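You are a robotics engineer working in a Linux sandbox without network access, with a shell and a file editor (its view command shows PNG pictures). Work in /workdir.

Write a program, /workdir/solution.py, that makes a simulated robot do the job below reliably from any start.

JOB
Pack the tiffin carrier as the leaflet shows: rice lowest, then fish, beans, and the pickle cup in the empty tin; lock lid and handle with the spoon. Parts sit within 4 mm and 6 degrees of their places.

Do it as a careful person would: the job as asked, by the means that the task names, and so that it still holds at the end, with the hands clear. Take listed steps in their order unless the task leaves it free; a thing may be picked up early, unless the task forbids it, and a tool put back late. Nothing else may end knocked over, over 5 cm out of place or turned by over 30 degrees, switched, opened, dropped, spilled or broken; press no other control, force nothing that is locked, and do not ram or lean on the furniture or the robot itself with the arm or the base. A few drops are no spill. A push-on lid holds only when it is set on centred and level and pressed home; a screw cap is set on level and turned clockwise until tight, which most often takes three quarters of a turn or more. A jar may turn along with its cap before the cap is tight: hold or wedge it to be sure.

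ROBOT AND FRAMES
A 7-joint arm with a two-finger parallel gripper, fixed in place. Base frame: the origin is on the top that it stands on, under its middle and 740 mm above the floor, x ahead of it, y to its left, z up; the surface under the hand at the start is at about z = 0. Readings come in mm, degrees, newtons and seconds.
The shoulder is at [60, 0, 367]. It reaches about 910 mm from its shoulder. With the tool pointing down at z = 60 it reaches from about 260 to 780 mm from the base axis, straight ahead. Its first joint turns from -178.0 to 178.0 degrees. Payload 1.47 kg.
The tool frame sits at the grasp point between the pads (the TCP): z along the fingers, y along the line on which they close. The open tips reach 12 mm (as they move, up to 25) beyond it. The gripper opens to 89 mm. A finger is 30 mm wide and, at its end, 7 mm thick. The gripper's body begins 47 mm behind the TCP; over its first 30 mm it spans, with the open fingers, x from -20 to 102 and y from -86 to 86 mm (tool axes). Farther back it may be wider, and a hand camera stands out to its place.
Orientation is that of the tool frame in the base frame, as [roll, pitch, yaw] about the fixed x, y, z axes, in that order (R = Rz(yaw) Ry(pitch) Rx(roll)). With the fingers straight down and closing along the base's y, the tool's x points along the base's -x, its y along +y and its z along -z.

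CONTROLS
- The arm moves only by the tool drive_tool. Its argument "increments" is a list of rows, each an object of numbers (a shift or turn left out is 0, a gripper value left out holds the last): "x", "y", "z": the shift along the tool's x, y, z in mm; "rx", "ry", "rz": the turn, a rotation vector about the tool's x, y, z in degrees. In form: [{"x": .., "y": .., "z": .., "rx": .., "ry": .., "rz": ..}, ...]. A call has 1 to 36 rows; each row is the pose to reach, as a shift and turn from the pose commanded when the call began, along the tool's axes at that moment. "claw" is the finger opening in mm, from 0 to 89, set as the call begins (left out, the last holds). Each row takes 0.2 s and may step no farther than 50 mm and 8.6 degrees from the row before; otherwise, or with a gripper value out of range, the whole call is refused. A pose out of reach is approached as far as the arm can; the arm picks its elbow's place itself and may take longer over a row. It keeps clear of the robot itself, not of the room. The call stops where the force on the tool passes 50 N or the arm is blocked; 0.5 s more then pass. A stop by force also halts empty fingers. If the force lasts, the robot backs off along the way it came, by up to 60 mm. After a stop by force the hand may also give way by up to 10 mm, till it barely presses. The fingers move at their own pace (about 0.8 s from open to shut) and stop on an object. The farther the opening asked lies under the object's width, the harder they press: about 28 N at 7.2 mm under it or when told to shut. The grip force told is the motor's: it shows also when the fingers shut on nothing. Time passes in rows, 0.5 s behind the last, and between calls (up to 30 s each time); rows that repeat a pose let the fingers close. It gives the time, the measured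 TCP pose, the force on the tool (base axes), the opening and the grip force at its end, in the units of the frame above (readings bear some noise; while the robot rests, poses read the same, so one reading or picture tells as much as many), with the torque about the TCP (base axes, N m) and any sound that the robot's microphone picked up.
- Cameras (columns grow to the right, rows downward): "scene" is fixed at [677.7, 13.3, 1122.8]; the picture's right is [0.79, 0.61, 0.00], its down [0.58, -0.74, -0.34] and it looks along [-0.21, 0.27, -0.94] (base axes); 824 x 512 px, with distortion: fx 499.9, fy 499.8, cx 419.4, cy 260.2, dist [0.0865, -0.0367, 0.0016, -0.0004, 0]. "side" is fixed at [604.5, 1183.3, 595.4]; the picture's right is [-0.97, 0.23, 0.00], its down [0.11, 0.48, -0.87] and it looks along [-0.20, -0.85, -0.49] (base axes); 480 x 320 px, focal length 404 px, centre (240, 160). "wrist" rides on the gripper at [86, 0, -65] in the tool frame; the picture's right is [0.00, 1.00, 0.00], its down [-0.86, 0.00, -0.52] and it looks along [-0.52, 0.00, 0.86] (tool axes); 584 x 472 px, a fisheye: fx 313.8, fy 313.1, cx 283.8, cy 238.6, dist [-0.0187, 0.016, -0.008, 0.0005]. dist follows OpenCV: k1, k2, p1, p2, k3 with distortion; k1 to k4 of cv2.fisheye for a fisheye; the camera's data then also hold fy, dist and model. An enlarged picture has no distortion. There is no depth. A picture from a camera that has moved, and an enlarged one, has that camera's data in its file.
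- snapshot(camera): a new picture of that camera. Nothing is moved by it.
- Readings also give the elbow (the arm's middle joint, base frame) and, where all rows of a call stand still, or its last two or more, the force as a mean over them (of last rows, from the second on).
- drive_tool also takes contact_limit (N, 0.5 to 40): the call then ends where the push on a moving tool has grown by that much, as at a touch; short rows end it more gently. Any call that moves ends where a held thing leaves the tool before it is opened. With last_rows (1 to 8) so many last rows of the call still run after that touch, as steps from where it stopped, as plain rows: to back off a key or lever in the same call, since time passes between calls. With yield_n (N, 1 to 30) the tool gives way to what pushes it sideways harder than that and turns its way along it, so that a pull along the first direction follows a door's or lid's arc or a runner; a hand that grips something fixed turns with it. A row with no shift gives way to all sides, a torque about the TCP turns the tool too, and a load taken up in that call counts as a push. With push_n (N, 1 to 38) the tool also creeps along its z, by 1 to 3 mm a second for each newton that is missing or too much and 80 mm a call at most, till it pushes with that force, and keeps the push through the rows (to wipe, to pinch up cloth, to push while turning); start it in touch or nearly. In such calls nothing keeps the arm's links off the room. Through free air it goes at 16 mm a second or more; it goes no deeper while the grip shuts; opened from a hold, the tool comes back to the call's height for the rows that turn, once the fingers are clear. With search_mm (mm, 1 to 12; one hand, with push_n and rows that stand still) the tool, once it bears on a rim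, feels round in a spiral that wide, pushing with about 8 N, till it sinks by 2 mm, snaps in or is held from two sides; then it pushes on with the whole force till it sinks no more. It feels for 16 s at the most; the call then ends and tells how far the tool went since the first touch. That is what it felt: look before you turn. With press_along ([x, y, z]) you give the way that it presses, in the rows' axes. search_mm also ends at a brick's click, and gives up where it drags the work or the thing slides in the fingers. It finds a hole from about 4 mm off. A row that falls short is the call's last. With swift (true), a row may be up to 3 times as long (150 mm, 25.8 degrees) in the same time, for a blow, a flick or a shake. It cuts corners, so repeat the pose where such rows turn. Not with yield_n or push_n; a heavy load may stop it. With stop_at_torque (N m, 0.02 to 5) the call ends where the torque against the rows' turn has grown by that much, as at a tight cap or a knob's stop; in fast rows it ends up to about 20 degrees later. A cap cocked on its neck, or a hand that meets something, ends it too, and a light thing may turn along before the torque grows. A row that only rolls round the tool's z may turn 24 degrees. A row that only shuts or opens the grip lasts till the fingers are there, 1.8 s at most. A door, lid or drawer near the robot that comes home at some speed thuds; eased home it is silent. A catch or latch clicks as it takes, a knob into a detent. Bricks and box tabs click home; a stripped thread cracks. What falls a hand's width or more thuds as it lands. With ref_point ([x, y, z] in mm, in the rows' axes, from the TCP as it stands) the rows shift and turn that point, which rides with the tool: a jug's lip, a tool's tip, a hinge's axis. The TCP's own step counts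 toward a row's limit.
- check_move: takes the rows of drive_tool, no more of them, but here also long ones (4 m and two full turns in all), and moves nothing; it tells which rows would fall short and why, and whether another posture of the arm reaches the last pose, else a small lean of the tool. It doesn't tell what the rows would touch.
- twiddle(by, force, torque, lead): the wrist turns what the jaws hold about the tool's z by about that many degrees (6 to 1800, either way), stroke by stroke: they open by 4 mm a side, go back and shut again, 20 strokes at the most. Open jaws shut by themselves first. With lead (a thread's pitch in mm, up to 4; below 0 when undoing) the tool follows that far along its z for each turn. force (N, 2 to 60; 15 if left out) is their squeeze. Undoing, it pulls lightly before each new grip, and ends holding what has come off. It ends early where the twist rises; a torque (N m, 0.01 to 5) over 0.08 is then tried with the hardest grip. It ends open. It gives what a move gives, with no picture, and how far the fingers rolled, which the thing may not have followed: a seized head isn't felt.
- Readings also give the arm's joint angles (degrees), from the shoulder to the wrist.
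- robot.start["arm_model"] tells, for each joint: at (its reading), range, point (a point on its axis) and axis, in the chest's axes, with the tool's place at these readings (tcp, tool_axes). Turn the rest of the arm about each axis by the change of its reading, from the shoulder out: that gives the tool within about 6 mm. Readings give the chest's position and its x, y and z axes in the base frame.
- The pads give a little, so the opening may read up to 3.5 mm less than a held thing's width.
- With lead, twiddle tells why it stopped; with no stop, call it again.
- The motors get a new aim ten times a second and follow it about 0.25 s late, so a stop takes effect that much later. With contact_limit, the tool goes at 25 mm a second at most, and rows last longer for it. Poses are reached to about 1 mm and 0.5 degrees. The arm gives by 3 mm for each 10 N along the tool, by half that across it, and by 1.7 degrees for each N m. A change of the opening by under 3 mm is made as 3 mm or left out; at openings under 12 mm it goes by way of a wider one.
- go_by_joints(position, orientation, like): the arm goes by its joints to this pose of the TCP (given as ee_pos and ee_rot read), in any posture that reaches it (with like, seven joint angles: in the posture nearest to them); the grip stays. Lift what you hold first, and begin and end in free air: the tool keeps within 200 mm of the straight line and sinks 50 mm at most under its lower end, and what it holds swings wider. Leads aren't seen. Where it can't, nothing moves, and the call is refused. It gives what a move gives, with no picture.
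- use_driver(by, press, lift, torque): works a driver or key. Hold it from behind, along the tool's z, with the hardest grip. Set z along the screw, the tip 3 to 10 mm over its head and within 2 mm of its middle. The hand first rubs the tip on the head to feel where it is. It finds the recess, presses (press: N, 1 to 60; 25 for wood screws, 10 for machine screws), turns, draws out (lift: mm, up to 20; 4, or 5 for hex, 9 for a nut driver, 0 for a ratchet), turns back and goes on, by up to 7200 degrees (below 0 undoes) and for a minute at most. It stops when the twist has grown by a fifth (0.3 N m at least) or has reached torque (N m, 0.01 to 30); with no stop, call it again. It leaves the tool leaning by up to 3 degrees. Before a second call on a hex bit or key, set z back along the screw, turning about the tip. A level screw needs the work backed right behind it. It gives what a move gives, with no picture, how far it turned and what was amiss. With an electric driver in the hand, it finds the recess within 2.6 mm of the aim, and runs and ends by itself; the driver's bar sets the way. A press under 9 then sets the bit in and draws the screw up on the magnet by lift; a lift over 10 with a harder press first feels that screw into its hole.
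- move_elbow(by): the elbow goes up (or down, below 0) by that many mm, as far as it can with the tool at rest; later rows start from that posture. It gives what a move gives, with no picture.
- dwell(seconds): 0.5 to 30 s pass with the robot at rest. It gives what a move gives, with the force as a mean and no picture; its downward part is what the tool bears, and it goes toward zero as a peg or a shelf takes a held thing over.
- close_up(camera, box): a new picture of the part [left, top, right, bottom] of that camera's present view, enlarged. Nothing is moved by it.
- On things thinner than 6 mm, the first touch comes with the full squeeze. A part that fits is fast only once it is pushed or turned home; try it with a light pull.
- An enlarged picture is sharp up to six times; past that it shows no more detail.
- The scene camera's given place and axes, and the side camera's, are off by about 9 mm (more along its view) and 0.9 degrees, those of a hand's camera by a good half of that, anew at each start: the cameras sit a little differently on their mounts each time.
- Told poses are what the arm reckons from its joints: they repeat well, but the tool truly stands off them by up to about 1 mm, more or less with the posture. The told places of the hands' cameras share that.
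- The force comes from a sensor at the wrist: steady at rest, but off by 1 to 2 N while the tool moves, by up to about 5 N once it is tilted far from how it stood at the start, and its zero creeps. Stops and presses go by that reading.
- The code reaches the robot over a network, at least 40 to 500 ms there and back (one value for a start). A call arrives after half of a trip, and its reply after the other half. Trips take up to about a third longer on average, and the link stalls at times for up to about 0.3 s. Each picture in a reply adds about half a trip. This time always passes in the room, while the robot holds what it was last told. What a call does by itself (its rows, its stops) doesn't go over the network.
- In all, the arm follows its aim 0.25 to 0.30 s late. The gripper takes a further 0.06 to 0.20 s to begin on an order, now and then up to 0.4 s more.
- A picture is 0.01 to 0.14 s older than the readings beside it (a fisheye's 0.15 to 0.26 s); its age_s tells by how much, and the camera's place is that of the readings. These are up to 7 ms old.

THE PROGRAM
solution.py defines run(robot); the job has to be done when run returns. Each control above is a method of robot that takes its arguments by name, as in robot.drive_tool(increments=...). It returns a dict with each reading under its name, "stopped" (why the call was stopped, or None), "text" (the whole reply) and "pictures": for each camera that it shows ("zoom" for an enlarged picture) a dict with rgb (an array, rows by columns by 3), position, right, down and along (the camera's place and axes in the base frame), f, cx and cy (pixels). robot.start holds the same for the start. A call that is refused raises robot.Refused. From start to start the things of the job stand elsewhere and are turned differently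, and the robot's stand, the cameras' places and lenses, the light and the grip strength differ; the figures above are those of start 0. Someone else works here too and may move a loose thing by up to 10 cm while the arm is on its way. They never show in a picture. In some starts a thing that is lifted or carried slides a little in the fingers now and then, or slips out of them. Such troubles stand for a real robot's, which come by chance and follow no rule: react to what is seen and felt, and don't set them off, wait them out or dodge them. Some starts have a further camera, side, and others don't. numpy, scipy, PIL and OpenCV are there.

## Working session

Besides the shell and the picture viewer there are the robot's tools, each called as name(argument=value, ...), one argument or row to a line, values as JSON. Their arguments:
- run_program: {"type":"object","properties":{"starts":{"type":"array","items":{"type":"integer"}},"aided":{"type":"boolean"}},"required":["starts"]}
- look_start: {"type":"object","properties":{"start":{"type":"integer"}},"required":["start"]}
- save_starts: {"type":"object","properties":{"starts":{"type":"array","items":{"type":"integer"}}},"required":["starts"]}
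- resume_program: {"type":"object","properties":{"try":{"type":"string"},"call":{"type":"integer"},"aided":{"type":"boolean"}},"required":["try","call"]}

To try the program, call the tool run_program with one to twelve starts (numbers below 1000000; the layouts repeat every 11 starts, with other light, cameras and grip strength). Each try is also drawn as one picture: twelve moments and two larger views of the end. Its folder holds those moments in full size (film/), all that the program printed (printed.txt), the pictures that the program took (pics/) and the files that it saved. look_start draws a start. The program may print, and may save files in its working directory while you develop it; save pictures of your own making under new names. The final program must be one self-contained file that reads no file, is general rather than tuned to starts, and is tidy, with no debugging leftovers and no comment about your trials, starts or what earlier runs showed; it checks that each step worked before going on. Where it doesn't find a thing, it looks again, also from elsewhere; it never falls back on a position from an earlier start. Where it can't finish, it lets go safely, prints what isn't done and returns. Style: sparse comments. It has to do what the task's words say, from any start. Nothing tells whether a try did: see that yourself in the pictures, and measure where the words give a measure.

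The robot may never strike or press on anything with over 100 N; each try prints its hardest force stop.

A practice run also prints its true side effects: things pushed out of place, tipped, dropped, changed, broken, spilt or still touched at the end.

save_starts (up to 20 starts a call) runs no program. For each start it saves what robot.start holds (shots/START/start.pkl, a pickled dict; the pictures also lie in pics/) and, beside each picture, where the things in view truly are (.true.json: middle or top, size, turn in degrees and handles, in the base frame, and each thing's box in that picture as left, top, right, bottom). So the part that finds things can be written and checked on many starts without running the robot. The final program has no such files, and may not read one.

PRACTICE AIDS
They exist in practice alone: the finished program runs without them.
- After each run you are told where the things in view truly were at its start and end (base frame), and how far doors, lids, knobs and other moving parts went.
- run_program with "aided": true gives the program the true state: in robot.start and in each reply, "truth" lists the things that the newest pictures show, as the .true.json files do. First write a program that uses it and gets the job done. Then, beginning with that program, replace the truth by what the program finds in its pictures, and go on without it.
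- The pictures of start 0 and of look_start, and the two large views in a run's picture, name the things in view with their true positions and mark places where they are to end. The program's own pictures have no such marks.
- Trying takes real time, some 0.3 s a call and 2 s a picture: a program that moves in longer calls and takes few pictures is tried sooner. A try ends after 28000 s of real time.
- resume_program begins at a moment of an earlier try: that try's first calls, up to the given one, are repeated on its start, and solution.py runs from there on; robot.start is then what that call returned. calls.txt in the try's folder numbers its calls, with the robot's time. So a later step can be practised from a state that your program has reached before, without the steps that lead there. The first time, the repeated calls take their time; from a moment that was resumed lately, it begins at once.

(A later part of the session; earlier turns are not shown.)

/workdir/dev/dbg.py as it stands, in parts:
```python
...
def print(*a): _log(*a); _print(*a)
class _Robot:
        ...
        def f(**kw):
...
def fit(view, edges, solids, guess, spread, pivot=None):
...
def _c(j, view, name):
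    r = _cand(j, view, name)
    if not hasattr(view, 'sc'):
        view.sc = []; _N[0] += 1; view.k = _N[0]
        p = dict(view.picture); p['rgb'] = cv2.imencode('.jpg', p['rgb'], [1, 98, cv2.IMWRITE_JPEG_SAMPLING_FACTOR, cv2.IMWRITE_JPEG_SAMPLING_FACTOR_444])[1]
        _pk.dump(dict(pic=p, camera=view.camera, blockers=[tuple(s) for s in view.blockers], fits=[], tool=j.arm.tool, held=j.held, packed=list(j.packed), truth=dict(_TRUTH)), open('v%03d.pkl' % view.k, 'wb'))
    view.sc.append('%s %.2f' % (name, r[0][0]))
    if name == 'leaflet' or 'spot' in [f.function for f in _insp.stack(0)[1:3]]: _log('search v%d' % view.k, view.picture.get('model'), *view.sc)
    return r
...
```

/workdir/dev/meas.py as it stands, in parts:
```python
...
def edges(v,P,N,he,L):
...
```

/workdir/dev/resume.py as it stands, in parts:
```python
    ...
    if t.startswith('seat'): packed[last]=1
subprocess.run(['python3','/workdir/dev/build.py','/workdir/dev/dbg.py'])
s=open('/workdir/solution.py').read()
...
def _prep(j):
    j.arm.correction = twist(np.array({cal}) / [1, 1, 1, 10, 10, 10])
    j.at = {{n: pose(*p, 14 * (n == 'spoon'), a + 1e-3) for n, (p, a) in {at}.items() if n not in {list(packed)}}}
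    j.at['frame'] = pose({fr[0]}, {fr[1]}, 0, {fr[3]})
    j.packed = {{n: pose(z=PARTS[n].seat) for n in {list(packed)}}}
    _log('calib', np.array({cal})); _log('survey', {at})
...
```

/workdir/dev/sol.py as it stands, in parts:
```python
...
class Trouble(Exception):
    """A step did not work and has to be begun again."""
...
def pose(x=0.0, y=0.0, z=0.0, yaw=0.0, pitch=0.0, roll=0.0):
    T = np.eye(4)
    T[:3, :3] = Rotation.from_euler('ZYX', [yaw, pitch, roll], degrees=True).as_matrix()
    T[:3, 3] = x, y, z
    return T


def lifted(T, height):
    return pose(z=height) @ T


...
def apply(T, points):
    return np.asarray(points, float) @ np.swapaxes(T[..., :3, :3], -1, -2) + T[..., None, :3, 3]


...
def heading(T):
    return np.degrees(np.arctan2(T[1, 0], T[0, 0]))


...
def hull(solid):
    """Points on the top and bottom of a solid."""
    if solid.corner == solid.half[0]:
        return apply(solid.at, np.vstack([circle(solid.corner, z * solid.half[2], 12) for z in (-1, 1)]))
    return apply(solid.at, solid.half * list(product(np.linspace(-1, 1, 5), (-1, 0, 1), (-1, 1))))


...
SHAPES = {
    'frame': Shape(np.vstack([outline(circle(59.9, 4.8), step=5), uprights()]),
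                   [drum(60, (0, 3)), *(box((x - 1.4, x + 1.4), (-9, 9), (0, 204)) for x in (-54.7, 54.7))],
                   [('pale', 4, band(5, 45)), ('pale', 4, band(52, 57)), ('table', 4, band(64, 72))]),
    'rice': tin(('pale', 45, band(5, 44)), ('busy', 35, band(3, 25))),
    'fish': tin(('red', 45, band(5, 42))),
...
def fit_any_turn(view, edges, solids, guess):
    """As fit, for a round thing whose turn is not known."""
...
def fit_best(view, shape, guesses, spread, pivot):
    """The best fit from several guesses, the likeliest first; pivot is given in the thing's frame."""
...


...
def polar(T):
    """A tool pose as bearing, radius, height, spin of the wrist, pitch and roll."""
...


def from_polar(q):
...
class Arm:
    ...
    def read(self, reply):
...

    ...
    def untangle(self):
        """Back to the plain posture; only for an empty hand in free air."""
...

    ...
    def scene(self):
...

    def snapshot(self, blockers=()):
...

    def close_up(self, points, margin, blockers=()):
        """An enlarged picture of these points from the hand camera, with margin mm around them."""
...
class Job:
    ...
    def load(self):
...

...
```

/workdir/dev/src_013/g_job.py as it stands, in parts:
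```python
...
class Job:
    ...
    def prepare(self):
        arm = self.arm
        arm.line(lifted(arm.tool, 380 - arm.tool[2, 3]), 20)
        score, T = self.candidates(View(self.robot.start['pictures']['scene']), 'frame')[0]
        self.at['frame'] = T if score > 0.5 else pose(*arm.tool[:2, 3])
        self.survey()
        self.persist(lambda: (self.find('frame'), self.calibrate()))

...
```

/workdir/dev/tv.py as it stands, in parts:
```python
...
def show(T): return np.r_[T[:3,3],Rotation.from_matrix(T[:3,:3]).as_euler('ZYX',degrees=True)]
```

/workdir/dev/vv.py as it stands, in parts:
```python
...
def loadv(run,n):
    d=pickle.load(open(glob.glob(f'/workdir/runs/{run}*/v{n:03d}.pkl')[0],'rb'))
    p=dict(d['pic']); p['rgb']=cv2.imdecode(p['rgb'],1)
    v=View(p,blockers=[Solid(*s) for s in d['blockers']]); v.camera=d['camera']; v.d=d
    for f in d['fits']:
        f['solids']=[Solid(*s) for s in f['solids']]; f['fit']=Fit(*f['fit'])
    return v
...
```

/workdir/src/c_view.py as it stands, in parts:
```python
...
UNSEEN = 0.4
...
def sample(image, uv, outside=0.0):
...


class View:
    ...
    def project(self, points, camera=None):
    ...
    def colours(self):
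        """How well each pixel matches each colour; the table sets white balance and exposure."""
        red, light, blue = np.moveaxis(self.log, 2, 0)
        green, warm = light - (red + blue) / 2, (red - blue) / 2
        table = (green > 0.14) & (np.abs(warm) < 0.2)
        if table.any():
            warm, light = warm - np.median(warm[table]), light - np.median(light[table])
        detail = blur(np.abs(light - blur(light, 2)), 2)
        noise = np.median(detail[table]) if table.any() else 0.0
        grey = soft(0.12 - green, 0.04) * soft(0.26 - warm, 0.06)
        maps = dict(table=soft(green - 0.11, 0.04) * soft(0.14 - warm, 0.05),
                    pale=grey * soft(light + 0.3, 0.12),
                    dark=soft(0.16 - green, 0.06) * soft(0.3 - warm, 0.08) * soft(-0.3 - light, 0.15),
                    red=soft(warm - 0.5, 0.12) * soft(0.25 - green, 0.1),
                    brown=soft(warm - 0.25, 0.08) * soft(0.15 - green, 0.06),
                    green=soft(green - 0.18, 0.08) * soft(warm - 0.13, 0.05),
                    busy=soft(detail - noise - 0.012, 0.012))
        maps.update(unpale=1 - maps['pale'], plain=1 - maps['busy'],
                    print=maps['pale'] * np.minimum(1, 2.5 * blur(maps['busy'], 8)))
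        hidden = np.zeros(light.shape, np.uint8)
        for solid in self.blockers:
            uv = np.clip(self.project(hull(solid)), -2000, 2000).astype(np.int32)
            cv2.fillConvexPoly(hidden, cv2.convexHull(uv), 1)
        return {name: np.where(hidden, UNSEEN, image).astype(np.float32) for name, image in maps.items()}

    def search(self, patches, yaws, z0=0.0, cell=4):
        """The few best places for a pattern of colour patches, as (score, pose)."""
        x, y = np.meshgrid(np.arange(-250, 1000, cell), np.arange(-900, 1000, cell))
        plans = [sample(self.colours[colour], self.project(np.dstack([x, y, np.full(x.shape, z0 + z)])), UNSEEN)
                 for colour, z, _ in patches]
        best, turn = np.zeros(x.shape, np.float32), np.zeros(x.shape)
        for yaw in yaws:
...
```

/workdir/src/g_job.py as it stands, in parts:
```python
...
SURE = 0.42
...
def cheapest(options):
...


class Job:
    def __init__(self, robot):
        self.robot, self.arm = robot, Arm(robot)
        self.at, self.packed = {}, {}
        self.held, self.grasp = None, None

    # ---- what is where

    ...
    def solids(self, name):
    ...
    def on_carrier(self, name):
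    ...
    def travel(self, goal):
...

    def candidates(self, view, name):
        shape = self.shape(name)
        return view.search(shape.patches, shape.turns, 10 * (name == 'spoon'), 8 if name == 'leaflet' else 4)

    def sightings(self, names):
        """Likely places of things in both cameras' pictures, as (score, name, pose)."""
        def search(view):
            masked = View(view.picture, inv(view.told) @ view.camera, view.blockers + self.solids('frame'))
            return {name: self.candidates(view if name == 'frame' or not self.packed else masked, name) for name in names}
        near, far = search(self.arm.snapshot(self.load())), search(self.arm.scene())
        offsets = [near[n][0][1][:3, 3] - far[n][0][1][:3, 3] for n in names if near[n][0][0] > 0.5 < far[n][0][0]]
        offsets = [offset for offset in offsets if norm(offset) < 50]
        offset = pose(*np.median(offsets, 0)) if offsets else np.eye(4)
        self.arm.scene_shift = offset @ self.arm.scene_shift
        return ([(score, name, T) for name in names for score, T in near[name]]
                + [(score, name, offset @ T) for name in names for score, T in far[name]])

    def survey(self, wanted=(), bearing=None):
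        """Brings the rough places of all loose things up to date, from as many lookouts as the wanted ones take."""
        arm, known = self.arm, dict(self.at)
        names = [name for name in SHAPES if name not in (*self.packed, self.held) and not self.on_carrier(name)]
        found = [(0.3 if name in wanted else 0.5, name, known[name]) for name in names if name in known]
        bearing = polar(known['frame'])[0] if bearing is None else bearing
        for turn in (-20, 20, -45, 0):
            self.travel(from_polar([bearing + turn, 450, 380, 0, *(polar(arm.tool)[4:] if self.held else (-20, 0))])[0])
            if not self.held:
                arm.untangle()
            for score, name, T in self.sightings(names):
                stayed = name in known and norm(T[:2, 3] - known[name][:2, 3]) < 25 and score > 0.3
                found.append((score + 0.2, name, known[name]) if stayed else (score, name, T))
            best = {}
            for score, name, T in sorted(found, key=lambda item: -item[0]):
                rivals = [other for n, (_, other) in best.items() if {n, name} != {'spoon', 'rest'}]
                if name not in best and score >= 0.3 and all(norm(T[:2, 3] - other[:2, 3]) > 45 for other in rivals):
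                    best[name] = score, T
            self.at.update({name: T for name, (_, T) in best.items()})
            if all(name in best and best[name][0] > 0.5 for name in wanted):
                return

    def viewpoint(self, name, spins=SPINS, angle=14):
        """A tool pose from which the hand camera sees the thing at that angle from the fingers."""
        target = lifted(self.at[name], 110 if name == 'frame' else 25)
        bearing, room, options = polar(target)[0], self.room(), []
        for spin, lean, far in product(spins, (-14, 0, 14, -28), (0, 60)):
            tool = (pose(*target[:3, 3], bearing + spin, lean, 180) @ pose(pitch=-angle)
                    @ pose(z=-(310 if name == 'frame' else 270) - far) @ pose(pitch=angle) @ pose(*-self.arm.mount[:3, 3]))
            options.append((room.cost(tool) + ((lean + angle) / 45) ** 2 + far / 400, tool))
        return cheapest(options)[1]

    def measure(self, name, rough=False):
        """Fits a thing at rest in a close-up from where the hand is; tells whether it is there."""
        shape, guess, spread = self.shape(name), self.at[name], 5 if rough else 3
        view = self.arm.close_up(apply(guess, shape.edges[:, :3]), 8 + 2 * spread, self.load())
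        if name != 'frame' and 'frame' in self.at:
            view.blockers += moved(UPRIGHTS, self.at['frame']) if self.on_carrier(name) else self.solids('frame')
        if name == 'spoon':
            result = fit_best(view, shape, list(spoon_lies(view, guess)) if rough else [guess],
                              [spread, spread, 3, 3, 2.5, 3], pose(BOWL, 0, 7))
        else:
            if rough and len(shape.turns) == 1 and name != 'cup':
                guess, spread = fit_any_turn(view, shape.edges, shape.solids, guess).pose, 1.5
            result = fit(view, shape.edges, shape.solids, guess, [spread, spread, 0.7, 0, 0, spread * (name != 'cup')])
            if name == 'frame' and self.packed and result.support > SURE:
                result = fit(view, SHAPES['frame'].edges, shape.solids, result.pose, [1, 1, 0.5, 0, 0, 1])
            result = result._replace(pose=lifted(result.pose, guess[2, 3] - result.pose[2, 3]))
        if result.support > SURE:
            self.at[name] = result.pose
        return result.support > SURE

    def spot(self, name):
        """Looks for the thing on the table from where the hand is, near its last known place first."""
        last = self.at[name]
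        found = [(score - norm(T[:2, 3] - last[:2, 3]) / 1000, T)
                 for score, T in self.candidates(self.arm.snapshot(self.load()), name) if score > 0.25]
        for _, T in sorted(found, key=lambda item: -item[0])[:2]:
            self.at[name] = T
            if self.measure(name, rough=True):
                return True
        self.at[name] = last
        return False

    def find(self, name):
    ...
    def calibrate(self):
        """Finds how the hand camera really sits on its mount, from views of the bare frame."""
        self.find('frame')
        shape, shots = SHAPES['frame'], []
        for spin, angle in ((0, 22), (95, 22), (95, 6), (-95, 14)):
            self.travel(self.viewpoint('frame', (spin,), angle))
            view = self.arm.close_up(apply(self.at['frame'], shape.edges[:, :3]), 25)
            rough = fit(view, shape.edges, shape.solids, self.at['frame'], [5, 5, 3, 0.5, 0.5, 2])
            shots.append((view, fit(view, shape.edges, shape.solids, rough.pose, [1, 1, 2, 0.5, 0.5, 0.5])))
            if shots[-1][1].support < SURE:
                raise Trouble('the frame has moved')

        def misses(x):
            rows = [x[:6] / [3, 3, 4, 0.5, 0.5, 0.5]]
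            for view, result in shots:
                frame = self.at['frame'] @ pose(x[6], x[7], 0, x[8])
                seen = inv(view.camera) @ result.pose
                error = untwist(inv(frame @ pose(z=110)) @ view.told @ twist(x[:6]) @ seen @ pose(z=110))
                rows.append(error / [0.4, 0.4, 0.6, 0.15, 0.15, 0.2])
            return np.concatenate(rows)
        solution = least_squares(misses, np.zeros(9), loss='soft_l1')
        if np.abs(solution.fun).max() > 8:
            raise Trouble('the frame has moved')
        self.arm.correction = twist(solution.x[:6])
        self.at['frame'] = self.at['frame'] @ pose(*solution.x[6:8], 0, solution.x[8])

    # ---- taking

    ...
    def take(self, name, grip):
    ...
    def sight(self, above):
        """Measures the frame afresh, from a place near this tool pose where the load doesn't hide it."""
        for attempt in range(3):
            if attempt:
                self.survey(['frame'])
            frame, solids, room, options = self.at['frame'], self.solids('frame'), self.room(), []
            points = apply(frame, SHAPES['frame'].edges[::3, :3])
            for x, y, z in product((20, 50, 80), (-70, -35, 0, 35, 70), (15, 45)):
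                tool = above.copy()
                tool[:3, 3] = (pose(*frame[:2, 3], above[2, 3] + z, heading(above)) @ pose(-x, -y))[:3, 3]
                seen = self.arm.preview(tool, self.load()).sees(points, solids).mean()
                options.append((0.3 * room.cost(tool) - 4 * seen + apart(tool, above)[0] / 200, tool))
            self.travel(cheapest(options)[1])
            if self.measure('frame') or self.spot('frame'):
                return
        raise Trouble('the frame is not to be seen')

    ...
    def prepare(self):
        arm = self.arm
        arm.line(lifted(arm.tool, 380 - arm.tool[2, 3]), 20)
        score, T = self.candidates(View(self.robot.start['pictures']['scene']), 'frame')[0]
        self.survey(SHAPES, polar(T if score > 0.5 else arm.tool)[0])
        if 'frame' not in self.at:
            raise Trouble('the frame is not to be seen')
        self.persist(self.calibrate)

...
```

```bash
cd /workdir/runs; for s in 0 1 2 3 4 5 6 7 8 9 10; do echo "== $s"; grep -E "MOVED|  ! " 015_start$s/log.txt | grep -v "changed by as much" | sed 's/; the commanded pose[^[]*//; s/drive_tool stopped in//' | cut -c1-190 | head -9; done; cd ../dev; python3 vv.py 015_start8 11 11:r 16 10
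```

```text
== 0
[70 188]   !  row 6: the held thing left the tool[] [531.5, 506.5, 74.5] F [-0.1, 0.2, 0.2] w 0.0 q [49. 65. -4. 58.  5. 57.  0.]
[89 238]   !  row 14: the held thing left the tool[] [403.6, 397.6, 157.6] F [-0.1, -0.1, 0.1] w 0.0 q [ 65.  25. -16. 115.  10.  41.  46.]
[364 940]   !  row 8: the held thing left the tool[] [387.9, 31.8, 186.9] F [-0.3, -0.9, 0.1] w 44.8 q [ -5. -13.  11. 156.   5.  36.  21.]
== 1
[136 343]   !  row 8: the held thing left the tool[] [498.7, 90.3, 198.3] F [0.9, 0.2, 0.3] w 0.0 q [ 32.   8. -20. 131.   3.  42.  64.]
[305 866]   !  row 15: the held thing left the tool['heard: thud, thud'] [217.2, -419.8, 349.3] F [0.8, 0.4, -0.2] w 13.2 q [-62.   6.  -8. 105.   0.  82.  -1.]
[325 923]   !  row 12: the held thing left the tool[] [89.3, -353.3, 136.4] F [0.7, 0.3, -0.3] w 13.7 q [-58.   6. -31. 146.  22.  38.  38.]
[364 1068]   ** MOVED frame ([442.0, -19.0], 0.0, -42.0, 0) -> ([488.0, 69.0], 0.0, -37.0, 0)
[364 1068]   ** MOVED rice ([443.0, -19.0], 4.0, 138.0, 0) -> ([489.0, 70.0], 4.0, 143.0, 0)
[364 1068]   ** MOVED fish ([442.0, -18.0], 44.0, -42.0, 0) -> ([488.0, 70.0], 44.0, -37.0, 0)
[364 1068]   ** MOVED beans ([442.0, -18.0], 84.0, -42.0, 0) -> ([488.0, 70.0], 84.0, -37.0, 0)
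[364 1068]   ** MOVED empty ([442.0, -18.0], 124.0, -42.0, 0) -> ([485.0, 68.0], 119.0, -37.0, 7)
[364 1068]   ** MOVED cup ([441.0, -20.0], 129.0, -20.0, 0) -> ([502.0, 83.0], 125.0, -12.0, 7)
== 2
[382 954]   !  row 8: the held thing left the tool[] [324.6, -328.6, 181.2] F [0.0, -0.3, -0.5] w 44.9 q [-26.   5. -26. 138.   4.  37. -11.]
== 3
== 4
[72 213]   ** MOVED fish ([705.0, -524.0], 0.0, -131.0, 0) -> ([618.0, -496.0], 0.0, -126.0, 0)
== 5
[164 429]   !  row 6: the held thing left the tool[] [506.3, -92.7, 56.5] F [0.2, -0.4, 0.3] w 44.7 q [-19.  29.   6. 130.  -8.  20.  -6.]
== 6
[121 355]   !  row 6: the held thing left the tool[] [318.4, -74.2, 74.7] F [-0.9, -0.3, 0.4] w 0.0 q [ 12.   6. -22. 168.  20.   7. -82.]
== 7
[179 451]   !  row 18: the held thing left the tool[] [299.8, 120.3, 126.6] F [-0.2, -0.3, -0.8] w 45.4 q [ 29. -11.  -2. 169.  -2.  22.   9.]
== 8
== 9
== 10
11 ['measure', 'new', 'spot', 'find', 'calibrate'] [ 481.41 -148.63    0.    115.05    0.      0.  ] [ 481.41 -148.64    0.13  115.05    0.      0.  ] 0.3913774690258396
16 ['measure', 'new', 'spot', 'find', 'calibrate'] [ 477.65 -148.41    0.    115.14    0.      0.  ] [ 477.49 -148.1    -0.09  115.14    0.      0.  ] 0.35621955523652876
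```

View /workdir/pics/o.png

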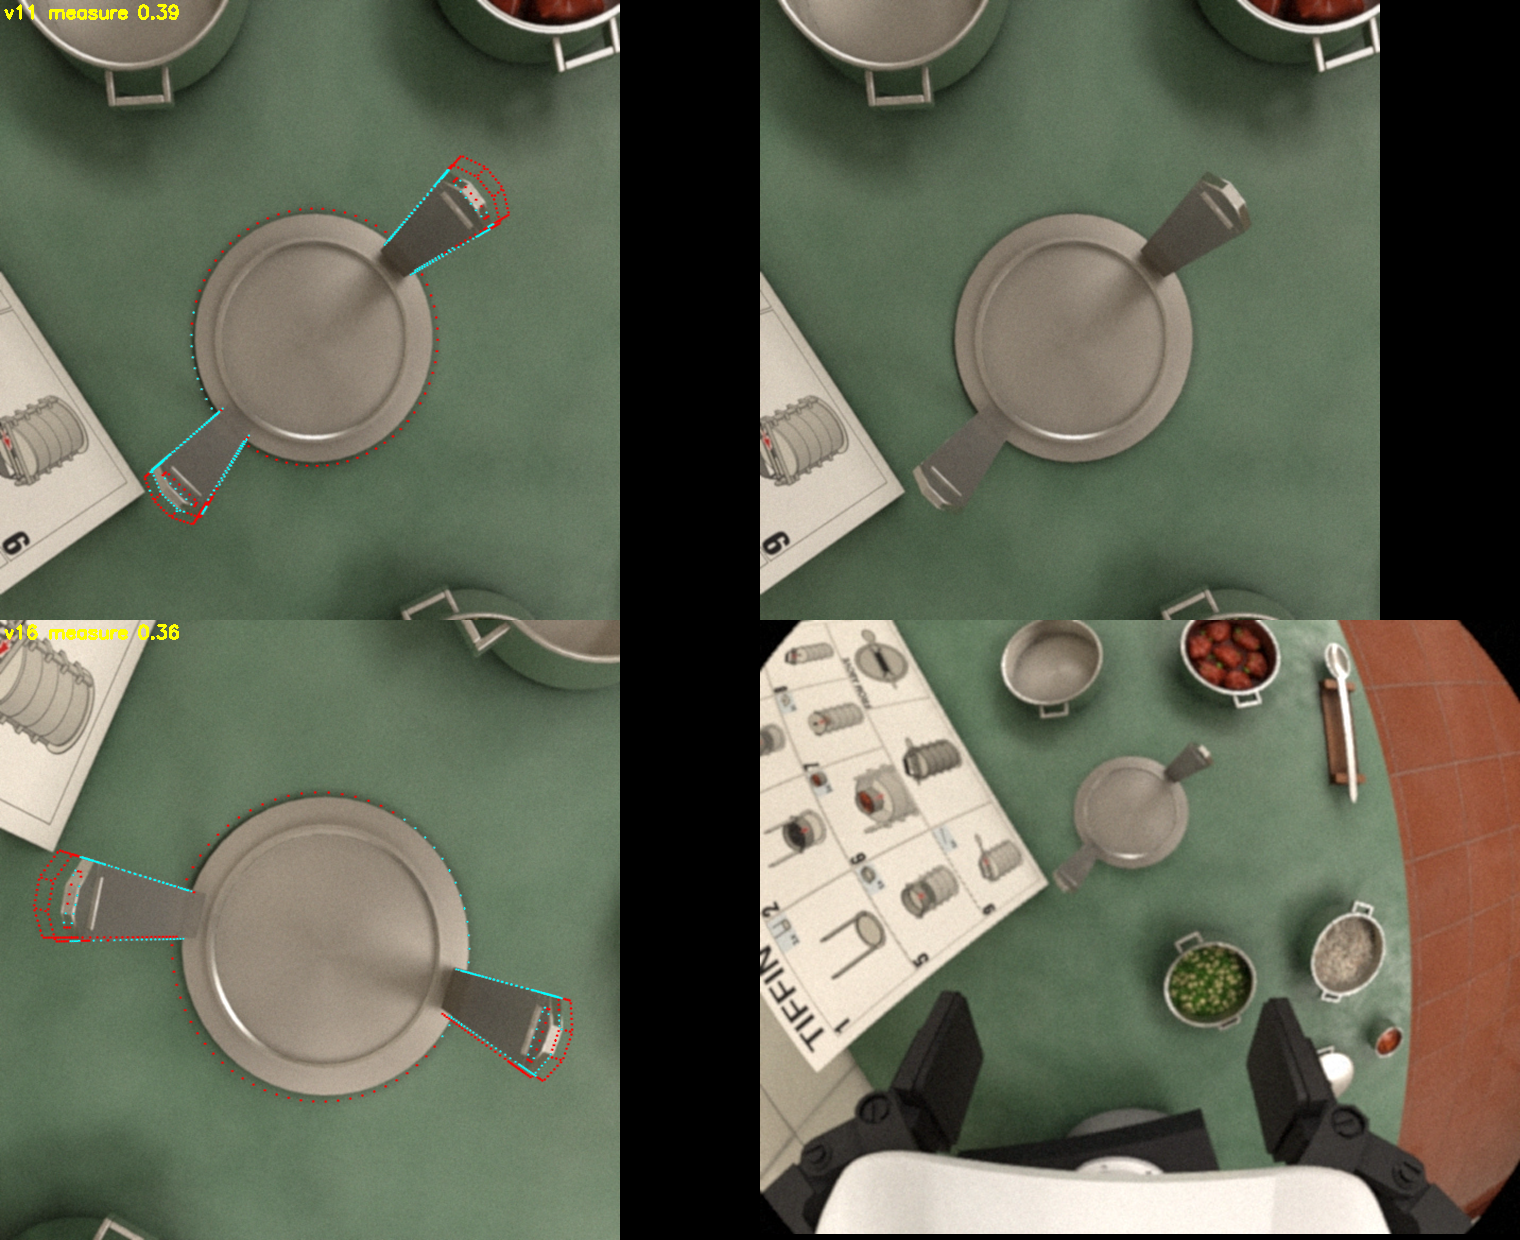

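```bash
cd /workdir/runs; grep -h calib 015_start*/log.txt | cut -c1-120; cd ../dev; cat > t_pre.py <<'E'
from vv import *
S=SHAPES['frame']
for s in range(11):
    run='015_start%d/'%s
    for n in range(1,30):
        try: v=loadv(run[:-1]+'/../'+run[:-1],n) if 0 else None
        except: pass
        d=pickle.load(open(f'/workdir/runs/{run}v{n:03d}.pkl','rb')) if glob.glob(f'/workdir/runs/{run}v{n:03d}.pkl') else None
        if d and d['fits']: break
    v=loadv(run[:-1],n); g=v.d['fits'][0]['guess']
    o=[]
    for z in (0,):
        t=time.time(); r=fit_any_turn(v,S.edges,S.solids,g); o.append('%s %.2f'%(show(r.pose)[:4],r.support))
        r=fit_best(v,S,[lifted(r.pose,z) for z in (0,-6,6,-12,12,-18,18)],[3,3,3,0.3,0.3,2],pose(z=110)); o.append('%s %.2f'%(show(r.pose)[:4],r.support))
    print(s,n,*o,v.d['truth']['frame'])
E
sed -i "s#glob.glob(f'/workdir/runs/{run}\*/v{n:03d}.pkl')\[0\]#sorted(glob.glob(f'/workdir/runs/{run}*/v{n:03d}.pkl'))[0]#" vv.py; python3 t_pre.py
```

```text
[20 62] calib [ 1.1  3.5  3.5  2.5 -0.9  2.2] [347.9 258.2   0.  142.6]
[16 45] calib [ 0.6  1.6  4.1 -0.6 -1.2  6.8] [441.6 -19.2   0.  138.7]
[35 117] calib [ 1.9  0.3  6.2 -5.1  2.5 -0.5] [368.4 171.3   0.  104.5]
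[24 81] calib [-2.   3.5  7.2  1.5  0.2  2.3] [423.7 133.7   0.  116.2]
[17 48] calib [2.1 0.6 0.1 1.3 1.8 1.6] [432.6 104.9   0.   40.8]
[22 78] calib [ 1.9  1.1 -1.8 -1.1 -1.5 -2.9] [ 488.4 -240.9    0.   140.1]
[16 46] calib [ 3.3  3.4  7.3  0.1 -0.9  1.2] [354.4 261.6   0.   69. ]
[26 102] calib [-0.1 -4.7  4.  -1.3 -1.7 -0.1] [469.6  59.9   0.  156. ]
[19 60] calib [ 3.8  1.1 -3.8 -1.7  0.3  1.1] [244.4 305.1   0.    0.1]
[35 128]   x calibrate the frame is not to be seen
[57 190]   x calibrate the frame is not to be seen
[76 245]   x calibrate the frame is not to be seen
[95 301]   x calibrate the frame is not to be seen
[114 358]   x calibrate the frame is not to be seen
[28 83] calib [ 2.8  3.8 -2.9 -4.2  0.4 -1.2] [442.5  44.9   0.  144.9]
0 7 [350.78 258.51   0.   143.01] 0.57 [350.57 258.14   2.36 143.01] 0.69 ([347.0, 258.0], 0.0, -38.0, 0)
1 5 [444.46 -21.99   0.   139.54] 0.54 [444.32 -21.43   3.17 139.4 ] 0.66 ([442.0, -19.0], 0.0, -41.0, 0)
2 9 [425.97 129.95   0.   116.33] 0.51 [425.86 130.66   5.72 116.35] 0.72 ([423.0, 133.0], 0.0, -64.0, 0)
3 5 [429.58 105.5    0.    40.93] 0.64 [428.96 105.31  -0.03  40.94] 0.68 ([432.0, 105.0], 0.0, 41.0, 0)
4 9 [ 489.51 -240.01    0.    139.85] 0.46 [ 489.65 -241.19   -2.03  139.85] 0.64 ([489.0, -241.0], 0.0, 140.0, 0)
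5 5 [350.81 267.42   0.    69.15] 0.56 [350.35 266.1    6.47  69.15] 0.68 ([354.0, 261.0], 0.0, -111.0, 0)
6 11 [470.78  56.84   0.   155.98] 0.52 [469.92  57.6    5.54 156.05] 0.71 ([469.0, 60.0], 0.0, -24.0, 0)
7 7 [240.74 307.68   0.     1.03] 0.51 [241.52 307.61  -3.56   0.29] 0.72 ([243.0, 305.0], 0.0, -180.0, 0)
8 11 [ 481.43 -148.67    0.    115.06] 0.39 [ 481.2  -148.36  -15.42  115.05] 0.63 ([481.0, -152.0], 0.0, -64.0, 0)
9 7 [440.85  50.7    0.   144.9 ] 0.41 [442.14  51.61  -3.93 144.61] 0.68 ([442.0, 45.0], 0.0, -35.0, 0)
10 11 [365.52 176.95   0.   104.77] 0.39 [365.34 177.02   5.84 104.56] 0.54 ([369.0, 171.0], 0.0, -75.0, 0)
```

```bash
cd /workdir; python3 - <<'E'
def edit(p,*pairs):
    s=open(p).read()
    for a,b in pairs:
        assert s.count(a)==1,(a,s.count(a)); s=s.replace(a,b)
    open(p,'w').write(s)
edit('src/c_view.py',("""        hidden = np.zeros(light.shape, np.uint8)
        for solid in self.blockers:
            uv = np.clip(self.project(hull(solid)), -2000, 2000).astype(np.int32)
            cv2.fillConvexPoly(hidden, cv2.convexHull(uv), 1)
        return {name: np.where(hidden, UNSEEN, image).astype(np.float32) for name, image in maps.items()}

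    def search(self, patches, yaws, z0=0.0, cell=4):
        \"\"\"The few best places for a pattern of colour patches, as (score, pose).\"\"\"
        x, y = np.meshgrid(np.arange(-250, 1000, cell), np.arange(-900, 1000, cell))
        plans = [sample(self.colours[colour], self.project(np.dstack([x, y, np.full(x.shape, z0 + z)])), UNSEEN)
                 for colour, z, _ in patches]
""","""        return maps

    def search(self, patches, yaws, solids, z0, cell):
        \"\"\"The few best places for a pattern of colour patches, as (score, pose).\"\"\"
        hidden = np.zeros(self.size[::-1], np.uint8)
        for solid in [*solids, *self.blockers]:
            uv = np.clip(self.project(hull(solid)), -2000, 2000).astype(np.int32)
            cv2.fillConvexPoly(hidden, cv2.convexHull(uv), 1)
        x, y = np.meshgrid(np.arange(-250, 1000, cell), np.arange(-900, 1000, cell))
        plans = [sample(np.where(hidden, UNSEEN, self.colours[colour]).astype(np.float32),
                        self.project(np.dstack([x, y, np.full(x.shape, z0 + z)])), UNSEEN) for colour, z, _ in patches]
"""))
s=open('src/g_job.py').read()
a=s.index("    def candidates("); b=s.index("    def viewpoint(")
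s=s[:a]+'''    def candidates(self, view, name):
        shape = self.shape(name)
        others = [other for other in self.at if self.packed and (other == 'frame') != (name == 'frame')]
        return view.search(shape.patches, shape.turns, [s for other in others for s in self.solids(other)],
                           10 * (name == 'spoon'), 8 if name == 'leaflet' else 4)

    def sightings(self, names):
        """Likely places of things in both cameras' pictures, as (score, name, pose)."""
        near, far = ({name: self.candidates(view, name) for name in names}
                     for view in (self.arm.snapshot(), self.arm.scene()))
        offsets = [near[n][0][1][:3, 3] - far[n][0][1][:3, 3] for n in names if near[n][0][0] > 0.5 < far[n][0][0]]
        offsets = [offset for offset in offsets if norm(offset) < 50]
        offset = pose(*np.median(offsets, 0)) if offsets else np.eye(4)
        self.arm.scene_shift = offset @ self.arm.scene_shift
        return ([(score, name, T) for name in names for score, T in near[name]]
                + [(score, name, offset @ T) for name in names for score, T in far[name]])

    def survey(self, wanted=()):
        """Brings the places of all loose things up to date, from as many lookouts as the wanted ones take."""
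        known = dict(self.at)
        fixed = [name for name in known if self.calibrated and (name == 'frame' or self.on_carrier(name))]
        names = [name for name in SHAPES if name not in (*self.packed, *fixed)]
        found = [(0.3 if name in wanted else 0.5, name, known[name]) for name in names if name in known]
        for turn in (-20, 20, -45, 0):
            self.travel(from_polar([polar(known['frame'])[0] + turn, 450, 380, 0, -20, 0])[0])
            self.arm.untangle()
            if self.calibrated and not self.measure('frame'):
                self.spot('frame')
            for score, name, T in self.sightings(names):
                stayed = self.calibrated and name in known and norm(T[:2, 3] - known[name][:2, 3]) < 25 and score > 0.3
                found.append((score + 0.2, name, known[name]) if stayed else (score, name, T))
            best = {name: (1, self.at[name]) for name in fixed}
            for score, name, T in sorted(found, key=lambda item: -item[0]):
                rivals = [other for n, (_, other) in best.items() if {n, name} != {'spoon', 'rest'}]
                if name not in best and score >= 0.3 and all(norm(T[:2, 3] - other[:2, 3]) > 45 for other in rivals):
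                    best[name] = score, T
            self.at.update({name: T for name, (_, T) in best.items()})
            if all(name in best and best[name][0] > 0.5 for name in wanted):
                return

'''+s[b:]
open('src/g_job.py','w').write(s)
edit('src/g_job.py',
("        self.held, self.grasp = None, None\n","        self.held, self.grasp = None, None\n        self.calibrated = False\n"),
("""    def spot(self, name):
        \"\"\"Looks for the thing on the table from where the hand is, near its last known place first.\"\"\"
        last = self.at[name]
        found = [(score - norm(T[:2, 3] - last[:2, 3]) / 1000, T)
                 for score, T in self.candidates(self.arm.snapshot(self.load()), name) if score > 0.25]
        for _, T in sorted(found, key=lambda item: -item[0])[:2]:
""","""    def nearby(self, name):
        \"\"\"Rough poses of what looks like the thing from where the hand is; near its last known place first.\"\"\"
        found = [(norm(T[:2, 3] - self.at[name][:2, 3]) / 600 - score, T)
                 for score, T in self.candidates(self.arm.snapshot(self.load()), name) if score > 0.2]
        return [T for _, T in sorted(found, key=lambda item: item[0])]

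    def spot(self, name):
        last = self.at[name]
        for T in self.nearby(name)[:2]:
"""),
("""        self.find('frame')
        shape, shots = SHAPES['frame'], []
        for spin, angle in ((0, 22), (95, 22), (95, 6), (-95, 14)):
            self.travel(self.viewpoint('frame', (spin,), angle))
            view = self.arm.close_up(apply(self.at['frame'], shape.edges[:, :3]), 25)
            rough = fit(view, shape.edges, shape.solids, self.at['frame'], [5, 5, 3, 0.5, 0.5, 2])
            shots.append((view, fit(view, shape.edges, shape.solids, rough.pose, [1, 1, 2, 0.5, 0.5, 0.5])))
            if shots[-1][1].support < SURE:
                raise Trouble('the frame has moved')

        def misses(x):
            rows = [x[:6] / [3, 3, 4, 0.5, 0.5, 0.5]]
""","""        self.survey(SHAPES)
        shape, shots = SHAPES['frame'], []
        for spin, angle in ((0, 14), (0, 24), (95, 22), (95, 6), (-95, 14)):
            self.travel(self.viewpoint('frame', (spin,), angle))
            guess = self.at['frame'] if shots else [*self.nearby('frame'), self.at['frame']][0]
            view = self.arm.close_up(apply(guess, shape.edges[:, :3]), 25)
            guess = guess if shots else fit_any_turn(view, shape.edges, shape.solids, guess).pose
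            result = fit_best(view, shape, [lifted(guess, z) for z in (0, 6, -6, 12, -12, 18, -18)],
                              [6, 6, 3, 0.5, 0.5, 2], pose(z=110))
            if result.support < SURE:
                raise Trouble('the frame is not to be seen')
            self.at['frame'] = pose(*result.pose[:2, 3], 0, heading(result.pose))
            shots.append((view, result))

        def misses(x):
            rows = [x[:6] / [3, 3, 7, 0.5, 0.5, 0.5]]
"""),
("""        self.at['frame'] = self.at['frame'] @ pose(*solution.x[6:8], 0, solution.x[8])
""","""        self.at['frame'] = self.at['frame'] @ pose(*solution.x[6:8], 0, solution.x[8])
        self.calibrated = True
"""),
("""        for attempt in range(3):
            if attempt:
                self.survey(['frame'])
            frame, solids,""","""        for attempt in range(3):
            frame, solids,"""),
("""            self.travel(cheapest(options)[1])
            if self.measure('frame')""","""            self.travel(sorted(options, key=lambda option: option[0])[4 * attempt][1])
            if self.measure('frame')"""),
("""        self.survey(SHAPES, polar(T if score > 0.5 else arm.tool)[0])
        if 'frame' not in self.at:
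            raise Trouble('the frame is not to be seen')
""","""        self.at['frame'] = T if score > 0.5 else pose(*arm.tool[:2, 3])
"""),
("if name != 'frame' and 'frame' in self.at:","if name != 'frame':"),
)
edit('dev/resume.py',("    j.packed = ","    j.calibrated = True\n    j.packed = "))
edit('dev/dbg.py',("if name == 'leaflet' or 'spot' in [f.function for f in _insp.stack(0)[1:3]]","if name == 'leaflet' or 'nearby' in [f.function for f in _insp.stack(0)[1:3]]"))
E
python3 dev/build.py dev/dbg.py; cd runs; for s in 4 6 7 10; do echo "== $s"; awk '/take spoon/{f=1} f' 015_start$s/log.txt | cut -c1-215 | sed 's/; the commanded pose[^[]*//'; done | head -70
```

```text
== 4
[318 831] take spoon polar [-58.3 510.9  34.6   4.5  -0.2  -0. ] grip [ 72.4   0.   21.    0.    0.  180. ]
[321 842] measure spoon v148 0.82 [ 285.7 -375.4   13.8  -53.8    0.1   -0.1] ([287.0, -376.0], 15.0, -54.0, 0)
[328 854] grasp spoon v149 0.76 d=2.2 off [0.4 0.4 0.6 0.1 0.5 0. ] at [ 286.1 -375.6   33.6  -53.9   -0.3   -0.1] ([287.0, -376.0], 35.0, -54.0, 0) F [-0.2  0.  -0.7] w 29.6
[330 862] measure frame v150 0.67 [ 488.8 -240.7   -0.3  140. ] ([489.0, -241.0], 0.0, 140.0, 0)
[331 862] grasp spoon v151 0.78 d=0.6 off [ 0.2  0.3  0.3 -0.   0.8  0. ] at [ 462.9 -129.8  264.7  -40.    -0.2   -0. ] ([464.0, -130.0], 266.0, -40.0, 0) F [-0.2 -0.4 -0.3] w 29.6
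[336 874] grasp spoon v152 0.69 d=0.9 off [ 0.1  0.7  0.5 -0.   1.1  0.1] at [ 616.1 -349.1  216.7  -39.7  -15.2   -0. ] ([616.0, -349.0], 194.0, -40.0, 15) F [ 0.2 -0.2 -0.6] w 29.6
[340 879] window v153 0.18 [ 488.8 -240.7    0.   140. ] polar [-32.7 720.3 257.   -6.9 -14.1   0. ]
[345 886] grasp spoon v154 0.70 d=1.6 off [-0.   0.5  0.4 -0.   1.6  0. ] at [ 606.  -340.   213.3  -39.9  -15.4    0.1] ([606.0, -340.0], 190.0, -40.0, 15) F [ 0.1 -0.1 -0.7] w 29.6
[349 891] grasp spoon v155 0.72 d=0.3 off [-0.3  0.5  0.4 -0.   1.7 -0. ] at [ 605.7 -338.5  214.2  -40.4  -14.5   -0. ] ([606.0, -338.0], 192.0, -41.0, 14) F [ 0.   0.1 -0.1] w 29.6
[358 910] grasp spoon v156 0.72 d=2.2 off [-0.3  0.8  0.7 -0.1  2.4  0. ] at [ 526.4 -271.6  187.   -40.3   -0.8   -0.2] ([528.0, -272.0], 187.0, -40.0, 1) F [-0.1 -0.3 -0.8] w 29.6
[362 915] grasp spoon v157 0.70 d=0.5 off [-0.6  0.4  0.5 -0.   2.6 -0. ] at [ 525.7 -271.2  187.6  -39.8   -0.5   -0.1] ([527.0, -272.0], 188.0, -40.0, 1) F [-0.4 -0.3 -0.3] w 29.6
[367 926]   ! drive_tool stopped in row 8: the force on the tool changed by as much as was asked[] [558.0, -297.5, 210.5] F [0.2, -0.1, -
[368 926] grasp spoon v158 0.74 d=3.3 off [-0.6  0.7  0.3 -0.   3.8  0. ] at [ 501.9 -251.7  187.1  -39.8   -1.7   -0.1] ([503.0, -252.0], 185.0, -40.0, 2) F [ 0.2 -0.1 -0.9] w 29.6
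[372 946] measure frame v159 0.68 [ 488.8 -241.    -0.1  139.9] ([489.0, -241.0], 0.0, 140.0, 0)
[373 946] grasp spoon v160 0.82 d=1.1 off [-0.4  0.3  0.4 -0.1  3.4  0. ] at [ 462.3 -128.1  294.9  -40.     0.2    0.1] ([464.0, -129.0], 296.0, -40.0, 0) F [-0.1  0.1 -0.7] w 29.6
[378 957] grasp spoon v161 0.70 d=1.3 off [-0.9  0.6  0.3 -0.   3.9  0.1] at [ 616.9 -349.   216.4  -40.2  -15.6   -0.1] ([618.0, -349.0], 193.0, -40.0, 16) F [ 0.   0.1 -0.4] w 29.6
[382 963] grasp spoon v162 0.73 d=0.2 off [-0.9  0.8  0.3 -0.1  3.9  0. ] at [ 618.  -348.9  217.4  -40.2  -15.     0. ] ([618.0, -349.0], 194.0, -40.0, 15) F [ 0.1  0.  -0.4] w 29.6
[384 965] window v163 0.37 [ 488.8 -241.     0.   139.9] polar [-32.8 721.8 257.   -7.4 -11.1   0.1]
[389 972] grasp spoon v164 0.73 d=1.7 off [-0.7  0.7  0.3 -0.   4.4  0.1] at [ 607.3 -339.2  213.6  -40.4  -14.9   -0. ] ([608.0, -339.0], 191.0, -41.0, 15) F [ 0.2  0.3 -0.4] w 29.6
[393 977] grasp spoon v165 0.73 d=1.1 off [-1.   0.9  0.6 -0.1  4.7  0.1] at [ 606.2 -338.6  213.8  -40.5  -14.6    0.2] ([607.0, -338.0], 192.0, -41.0, 15) F [-0.1 -0.2 -0.3] w 29.6
[397 984]   ! drive_tool stopped in row 6: the force on the tool changed by as much as was asked[] [651.7, -378.5, 254.3] F [0.5, -0.5, -
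[398 984] grasp spoon v166 0.74 d=1.0 off [-0.7  0.7  0.6 -0.   5.   0.1] at [ 601.9 -336.6  214.5  -40.6  -15.     0.2] ([602.0, -336.0], 191.0, -41.0, 15) F [ 0.5 -0.5 -0.5] w 29.6
[401 994] measure frame v167 0.67 [ 488.8 -241.1   -0.3  139.9] ([489.0, -241.0], 0.0, 140.0, 0)
[402 994] grasp spoon v168 0.83 d=1.4 off [-1.   0.6  0.7 -0.   5.5  0.1] at [ 461.7 -128.   294.6  -40.1   -0.2   -0.1] ([463.0, -128.0], 295.0, -40.0, 0) F [-0.2  0.3 -0.2] w 29.6
[407 1005] grasp spoon v169 0.72 d=1.4 off [-1.1  0.5  0.9 -0.   5.9  0.1] at [ 617.6 -349.1  216.8  -40.4  -15.6    0.1] ([618.0, -349.0], 193.0, -41.0, 16) F [-0.3 -0.3 -0.2] w 29.6
[411 1011] grasp spoon v170 0.73 d=0.7 off [-1.5  0.4  0.4 -0.   6.2  0. ] at [ 616.7 -348.8  217.9  -39.8  -15.5   -0.1] ([617.0, -349.0], 194.0, -40.0, 16) F [ 0.  -0.4 -0.1] w 29.6
[415 1016] window v171 0.53 [ 488.4 -241.6   -0.3  139.9] polar [-32.7 722.8 257.7  -7.1  -9.3  -0.1]
[420 1022] grasp spoon v172 0.72 d=1.7 off [-1.3  0.7  0.7 -0.1  6.6  0. ] at [ 605.5 -341.3  212.2  -39.8  -15.9   -0.1] ([606.0, -341.0], 188.0, -40.0, 16) F [ 0.2 -0.2 -0.4] w 29.6
[424 1028] grasp spoon v173 0.73 d=0.5 off [-1.5  0.7  0.6 -0.   6.8  0.1] at [ 605.4 -341.   212.5  -39.9  -15.5    0. ] ([606.0, -341.0], 189.0, -40.0, 16) F [-0.2  0.  -0.7] w 29.6
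[432 1045] grasp spoon v174 0.72 d=2.2 off [-1.5  0.7  0.9 -0.1  7.5  0.1] at [ 525.1 -272.3  185.6  -40.    -1.    -0.5] ([527.0, -273.0], 185.0, -40.0, 1) F [-0.1  0.1 -0.5] w 29.6
[436 1050] grasp spoon v175 0.70 d=0.7 off [-1.7  0.3  0.4 -0.1  7.7  0.1] at [ 525.9 -272.2  187.3  -40.2   -0.5    0. ] ([527.0, -273.0], 187.0, -40.0, 1) F [-0.2  0.  -0.3] w 29.6
[442 1063] let go spoon [-14.7  -0.1 186.7 179.9  -0.5   0. ] F [-0.1 -0.1 -0.3] q [-24.  34. -10.  90.   7.  64.   4.]
[446 1072] measure frame v176 0.67 [ 488.3 -241.    -0.2  139.9] ([489.0, -241.0], 0.0, 140.0, 0)
[447 1072] seat v177 0.76 [ 1.5 -0.8  0.  -0.   0.1 -0.2]
[447 1072] The carrier is packed and locked.
[447 1072] real time 1657
== 6
[307 840] take spoon polar [ -0.9 536.1  34.6  55.7   7.9  -0.3] grip [ 74.3   0.   20.9   0.    8.  180. ]
[310 855]    move_elbow [ 24.  41. -24. 106.  14.  41. -62.]
[311 855] measure spoon v124 0.79 [552.3 -68.5  13.1  54.9   0.   -0. ] ([553.0, -68.0], 15.0, 55.0, 0)
[318 868] grasp spoon v125 0.75 d=1.4 off [-0.5 -0.   0.4 -0.1  0.2  0.4] at [551.1 -69.3  33.   54.4   0.1   0.2] ([552.0, -68.0], 35.0, 55.0, 0) F [-1.  -0.5  0.1] w 29.6
[320 879] measure frame v126 0.64 [469.3  59.8  -0.1 156.1] ([469.0, 60.0], 0.0, -24.0, 0)
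[321 879] grasp spoon v127 0.69 d=2.1 off [-1.  -0.3  0.8 -0.2  0.8  0.3] at [326.5  46.  293.6 -23.8  -0.7  -0. ] ([327.0, 45.0], 294.0, -24.0, 1) F [-0.8 -0.5  0.1] w 29.6
[326 892] grasp spoon v128 0.77 d=1.4 off [-1.2 -0.2  0.9 -0.1  1.2  0.3] at [624.3  -8.9 185.9 -23.9  -0.7  -0.1] ([626.0, -11.0], 187.0, -24.0, 1) F [-0.8 -0.5  0. ] w 29.6
[330 898] grasp spoon v129 0.77 d=0.6 off [-1.2 -0.2  0.8 -0.2  1.5  0.3] at [624.2  -9.2 186.7 -23.8  -0.6  -0. ] ([626.0, -11.0], 188.0, -24.0, 1) F [-0.8 -0.3 -0.1] w 29.6
[333 903] window v130 0.70 [469.8  60.8  -2.  156.1] polar [ -3.6 635.  209.9 -19.9   8.9   0.2]
[338 910] grasp spoon v131 0.76 d=1.4 off [-1.5 -0.2  0.6 -0.2  2.   0.3] at [611.5  -1.6 185.3 -24.4  -0.1   0. ] ([613.0, -3.0], 187.0, -24.0, 0) F [-0.7 -0.6  0. ] w 29.6
[342 916] grasp spoon v132 0.77 d=0.9 off [-1.5 -0.   0.9 -0.2  2.2  0.3] at [612.3  -2.1 185.  -23.9   0.1   0.1] ([613.0, -4.0], 187.0, -24.0, 0) F [-1.  -0.4 -0.3] w 29.6
[351 937] grasp spoon v133 0.71 d=2.5 off [-1.4 -0.1  1.  -0.2  3.   0.3] at [513.8  41.2 185.2 -23.9  -0.4   0.2] ([515.0, 40.0], 187.0, -24.0, 0) F [-0.8 -0.7 -0.1] w 29.6
[355 943] grasp spoon v134 0.71 d=1.0 off [-1.3 -0.2  0.1 -0.2  3.3  0.3] at [514.8  41.8 185.7 -23.9  -0.3   0.2] ([515.0, 40.0], 187.0, -24.0, 0) F [-0.8 -0.6 -0.3] w 29.6
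[361 958] let go spoon [-14.6   0.4 187.5 180.    0.2  -0.2] F [-1.1 -0.7 -0.1] q [ 32.  24. -34. 109.  20.  63.  11.]
[365 970]    move_elbow [ 20. -22. -25. 137.   5.  59. -75.]
[366 970] measure frame v135 0.64 [469.5  60.4   0.1 155.9] ([469.0, 60.0], 0.0, -24.0, 0)
[367 970] seat v136 0.77 [ 0.9 -0.4  0.   0.   0.2  0.1]
[367 970] The carrier is packed and locked.
[367 970] real time 1435
== 7
[310 740] take spoon polar [ 44.8 441.4  34.1  32.8  14.9  -0.2] grip [ 76.    0.   20.5   0.   15.  180. ]
[313 754]    move_elbow [ 65.  32. -17. 120.   3.  43. -30.]
[314 754] measure spoon v122 0.86 [357.2 236.   14.2  77.7   0.2  -0.1] ([356.0, 237.0], 15.0, 77.0, 0)
[321 766] grasp spoon v123 0.82 d=0.9 off [-0.1  0.4  0.3 -0.  -0.1 -0.2] at [357.5 235.8  34.1  77.7   0.   -0.1] ([357.0, 237.0], 35.0, 77.0, 0) F [-0.3 -0.1 -1.6] w 29.4
[323 775] measure frame v124 0.63 [244.4 305.6  -0.3   0.2] ([243.0, 305.0], 0.0, -180.0, 0)
[324 775] grasp spoon v125 0.76 d=16.1 off [-1.1  0.1  0.6 -0.1  5.4 -0.2] at [149.4 374.4 288.    0.2  -5.6   0.1] ([149.0, 375.0], 281.0, 0.0, 5) F [-0.7 -0.2 -1.3] w 29.4
[329 786] grasp spoon v126 0.82 d=0.4 off [-1.1 -0.1  0.5 -0.1  5.5 -0.2] at [413.5 305.6 188.2   0.5   0.    0.3] ([415.0, 306.0], 189.0, 0.0, 0) F [-0.4  0.1 -1.1] w 29.4
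[333 792] window v127 0.65 [244.4 304.4  -0.9   0.2] polar [ 35.4 529.6 208.5 -35.   20.5   0.4]
[338 798] grasp spoon v128 0.82 d=1.3 off [-1.5 -0.1  0.4 -0.1  6.  -0.2] at [399.4 305.4 186.2   0.   -0.3  -0.3] ([401.0, 306.0], 186.0, 0.0, 0) F [-0.3 -0.7 -1.2] w 29.4
[342 803] grasp spoon v129 0.83 d=0.9 off [-1.7 -0.3  0.5 -0.1  6.3 -0.2] at [398.8 304.6 186.5   0.    0.   -0. ] ([400.0, 305.0], 187.0, 0.0, 0) F [-0.5 -0.4 -1.1] w 29.4
[349 819] grasp spoon v130 0.67 d=2.6 off [-1.4 -0.2 -0.2 -0.   7.3 -0.2] at [293.4 304.6 185.8   0.   -1.    0. ] ([294.0, 305.0], 186.0, 0.0, 1) F [-0.5 -0.2 -1.2] w 29.4
[353 825] grasp spoon v131 0.71 d=1.0 off [-1.4  0.1  0.5  0.   7.4 -0.2] at [292.  304.  186.2   0.   -0.1   0.1] ([293.0, 305.0], 187.0, 0.0, 0) F [-0.3 -0.6 -1.2] w 29.4
```

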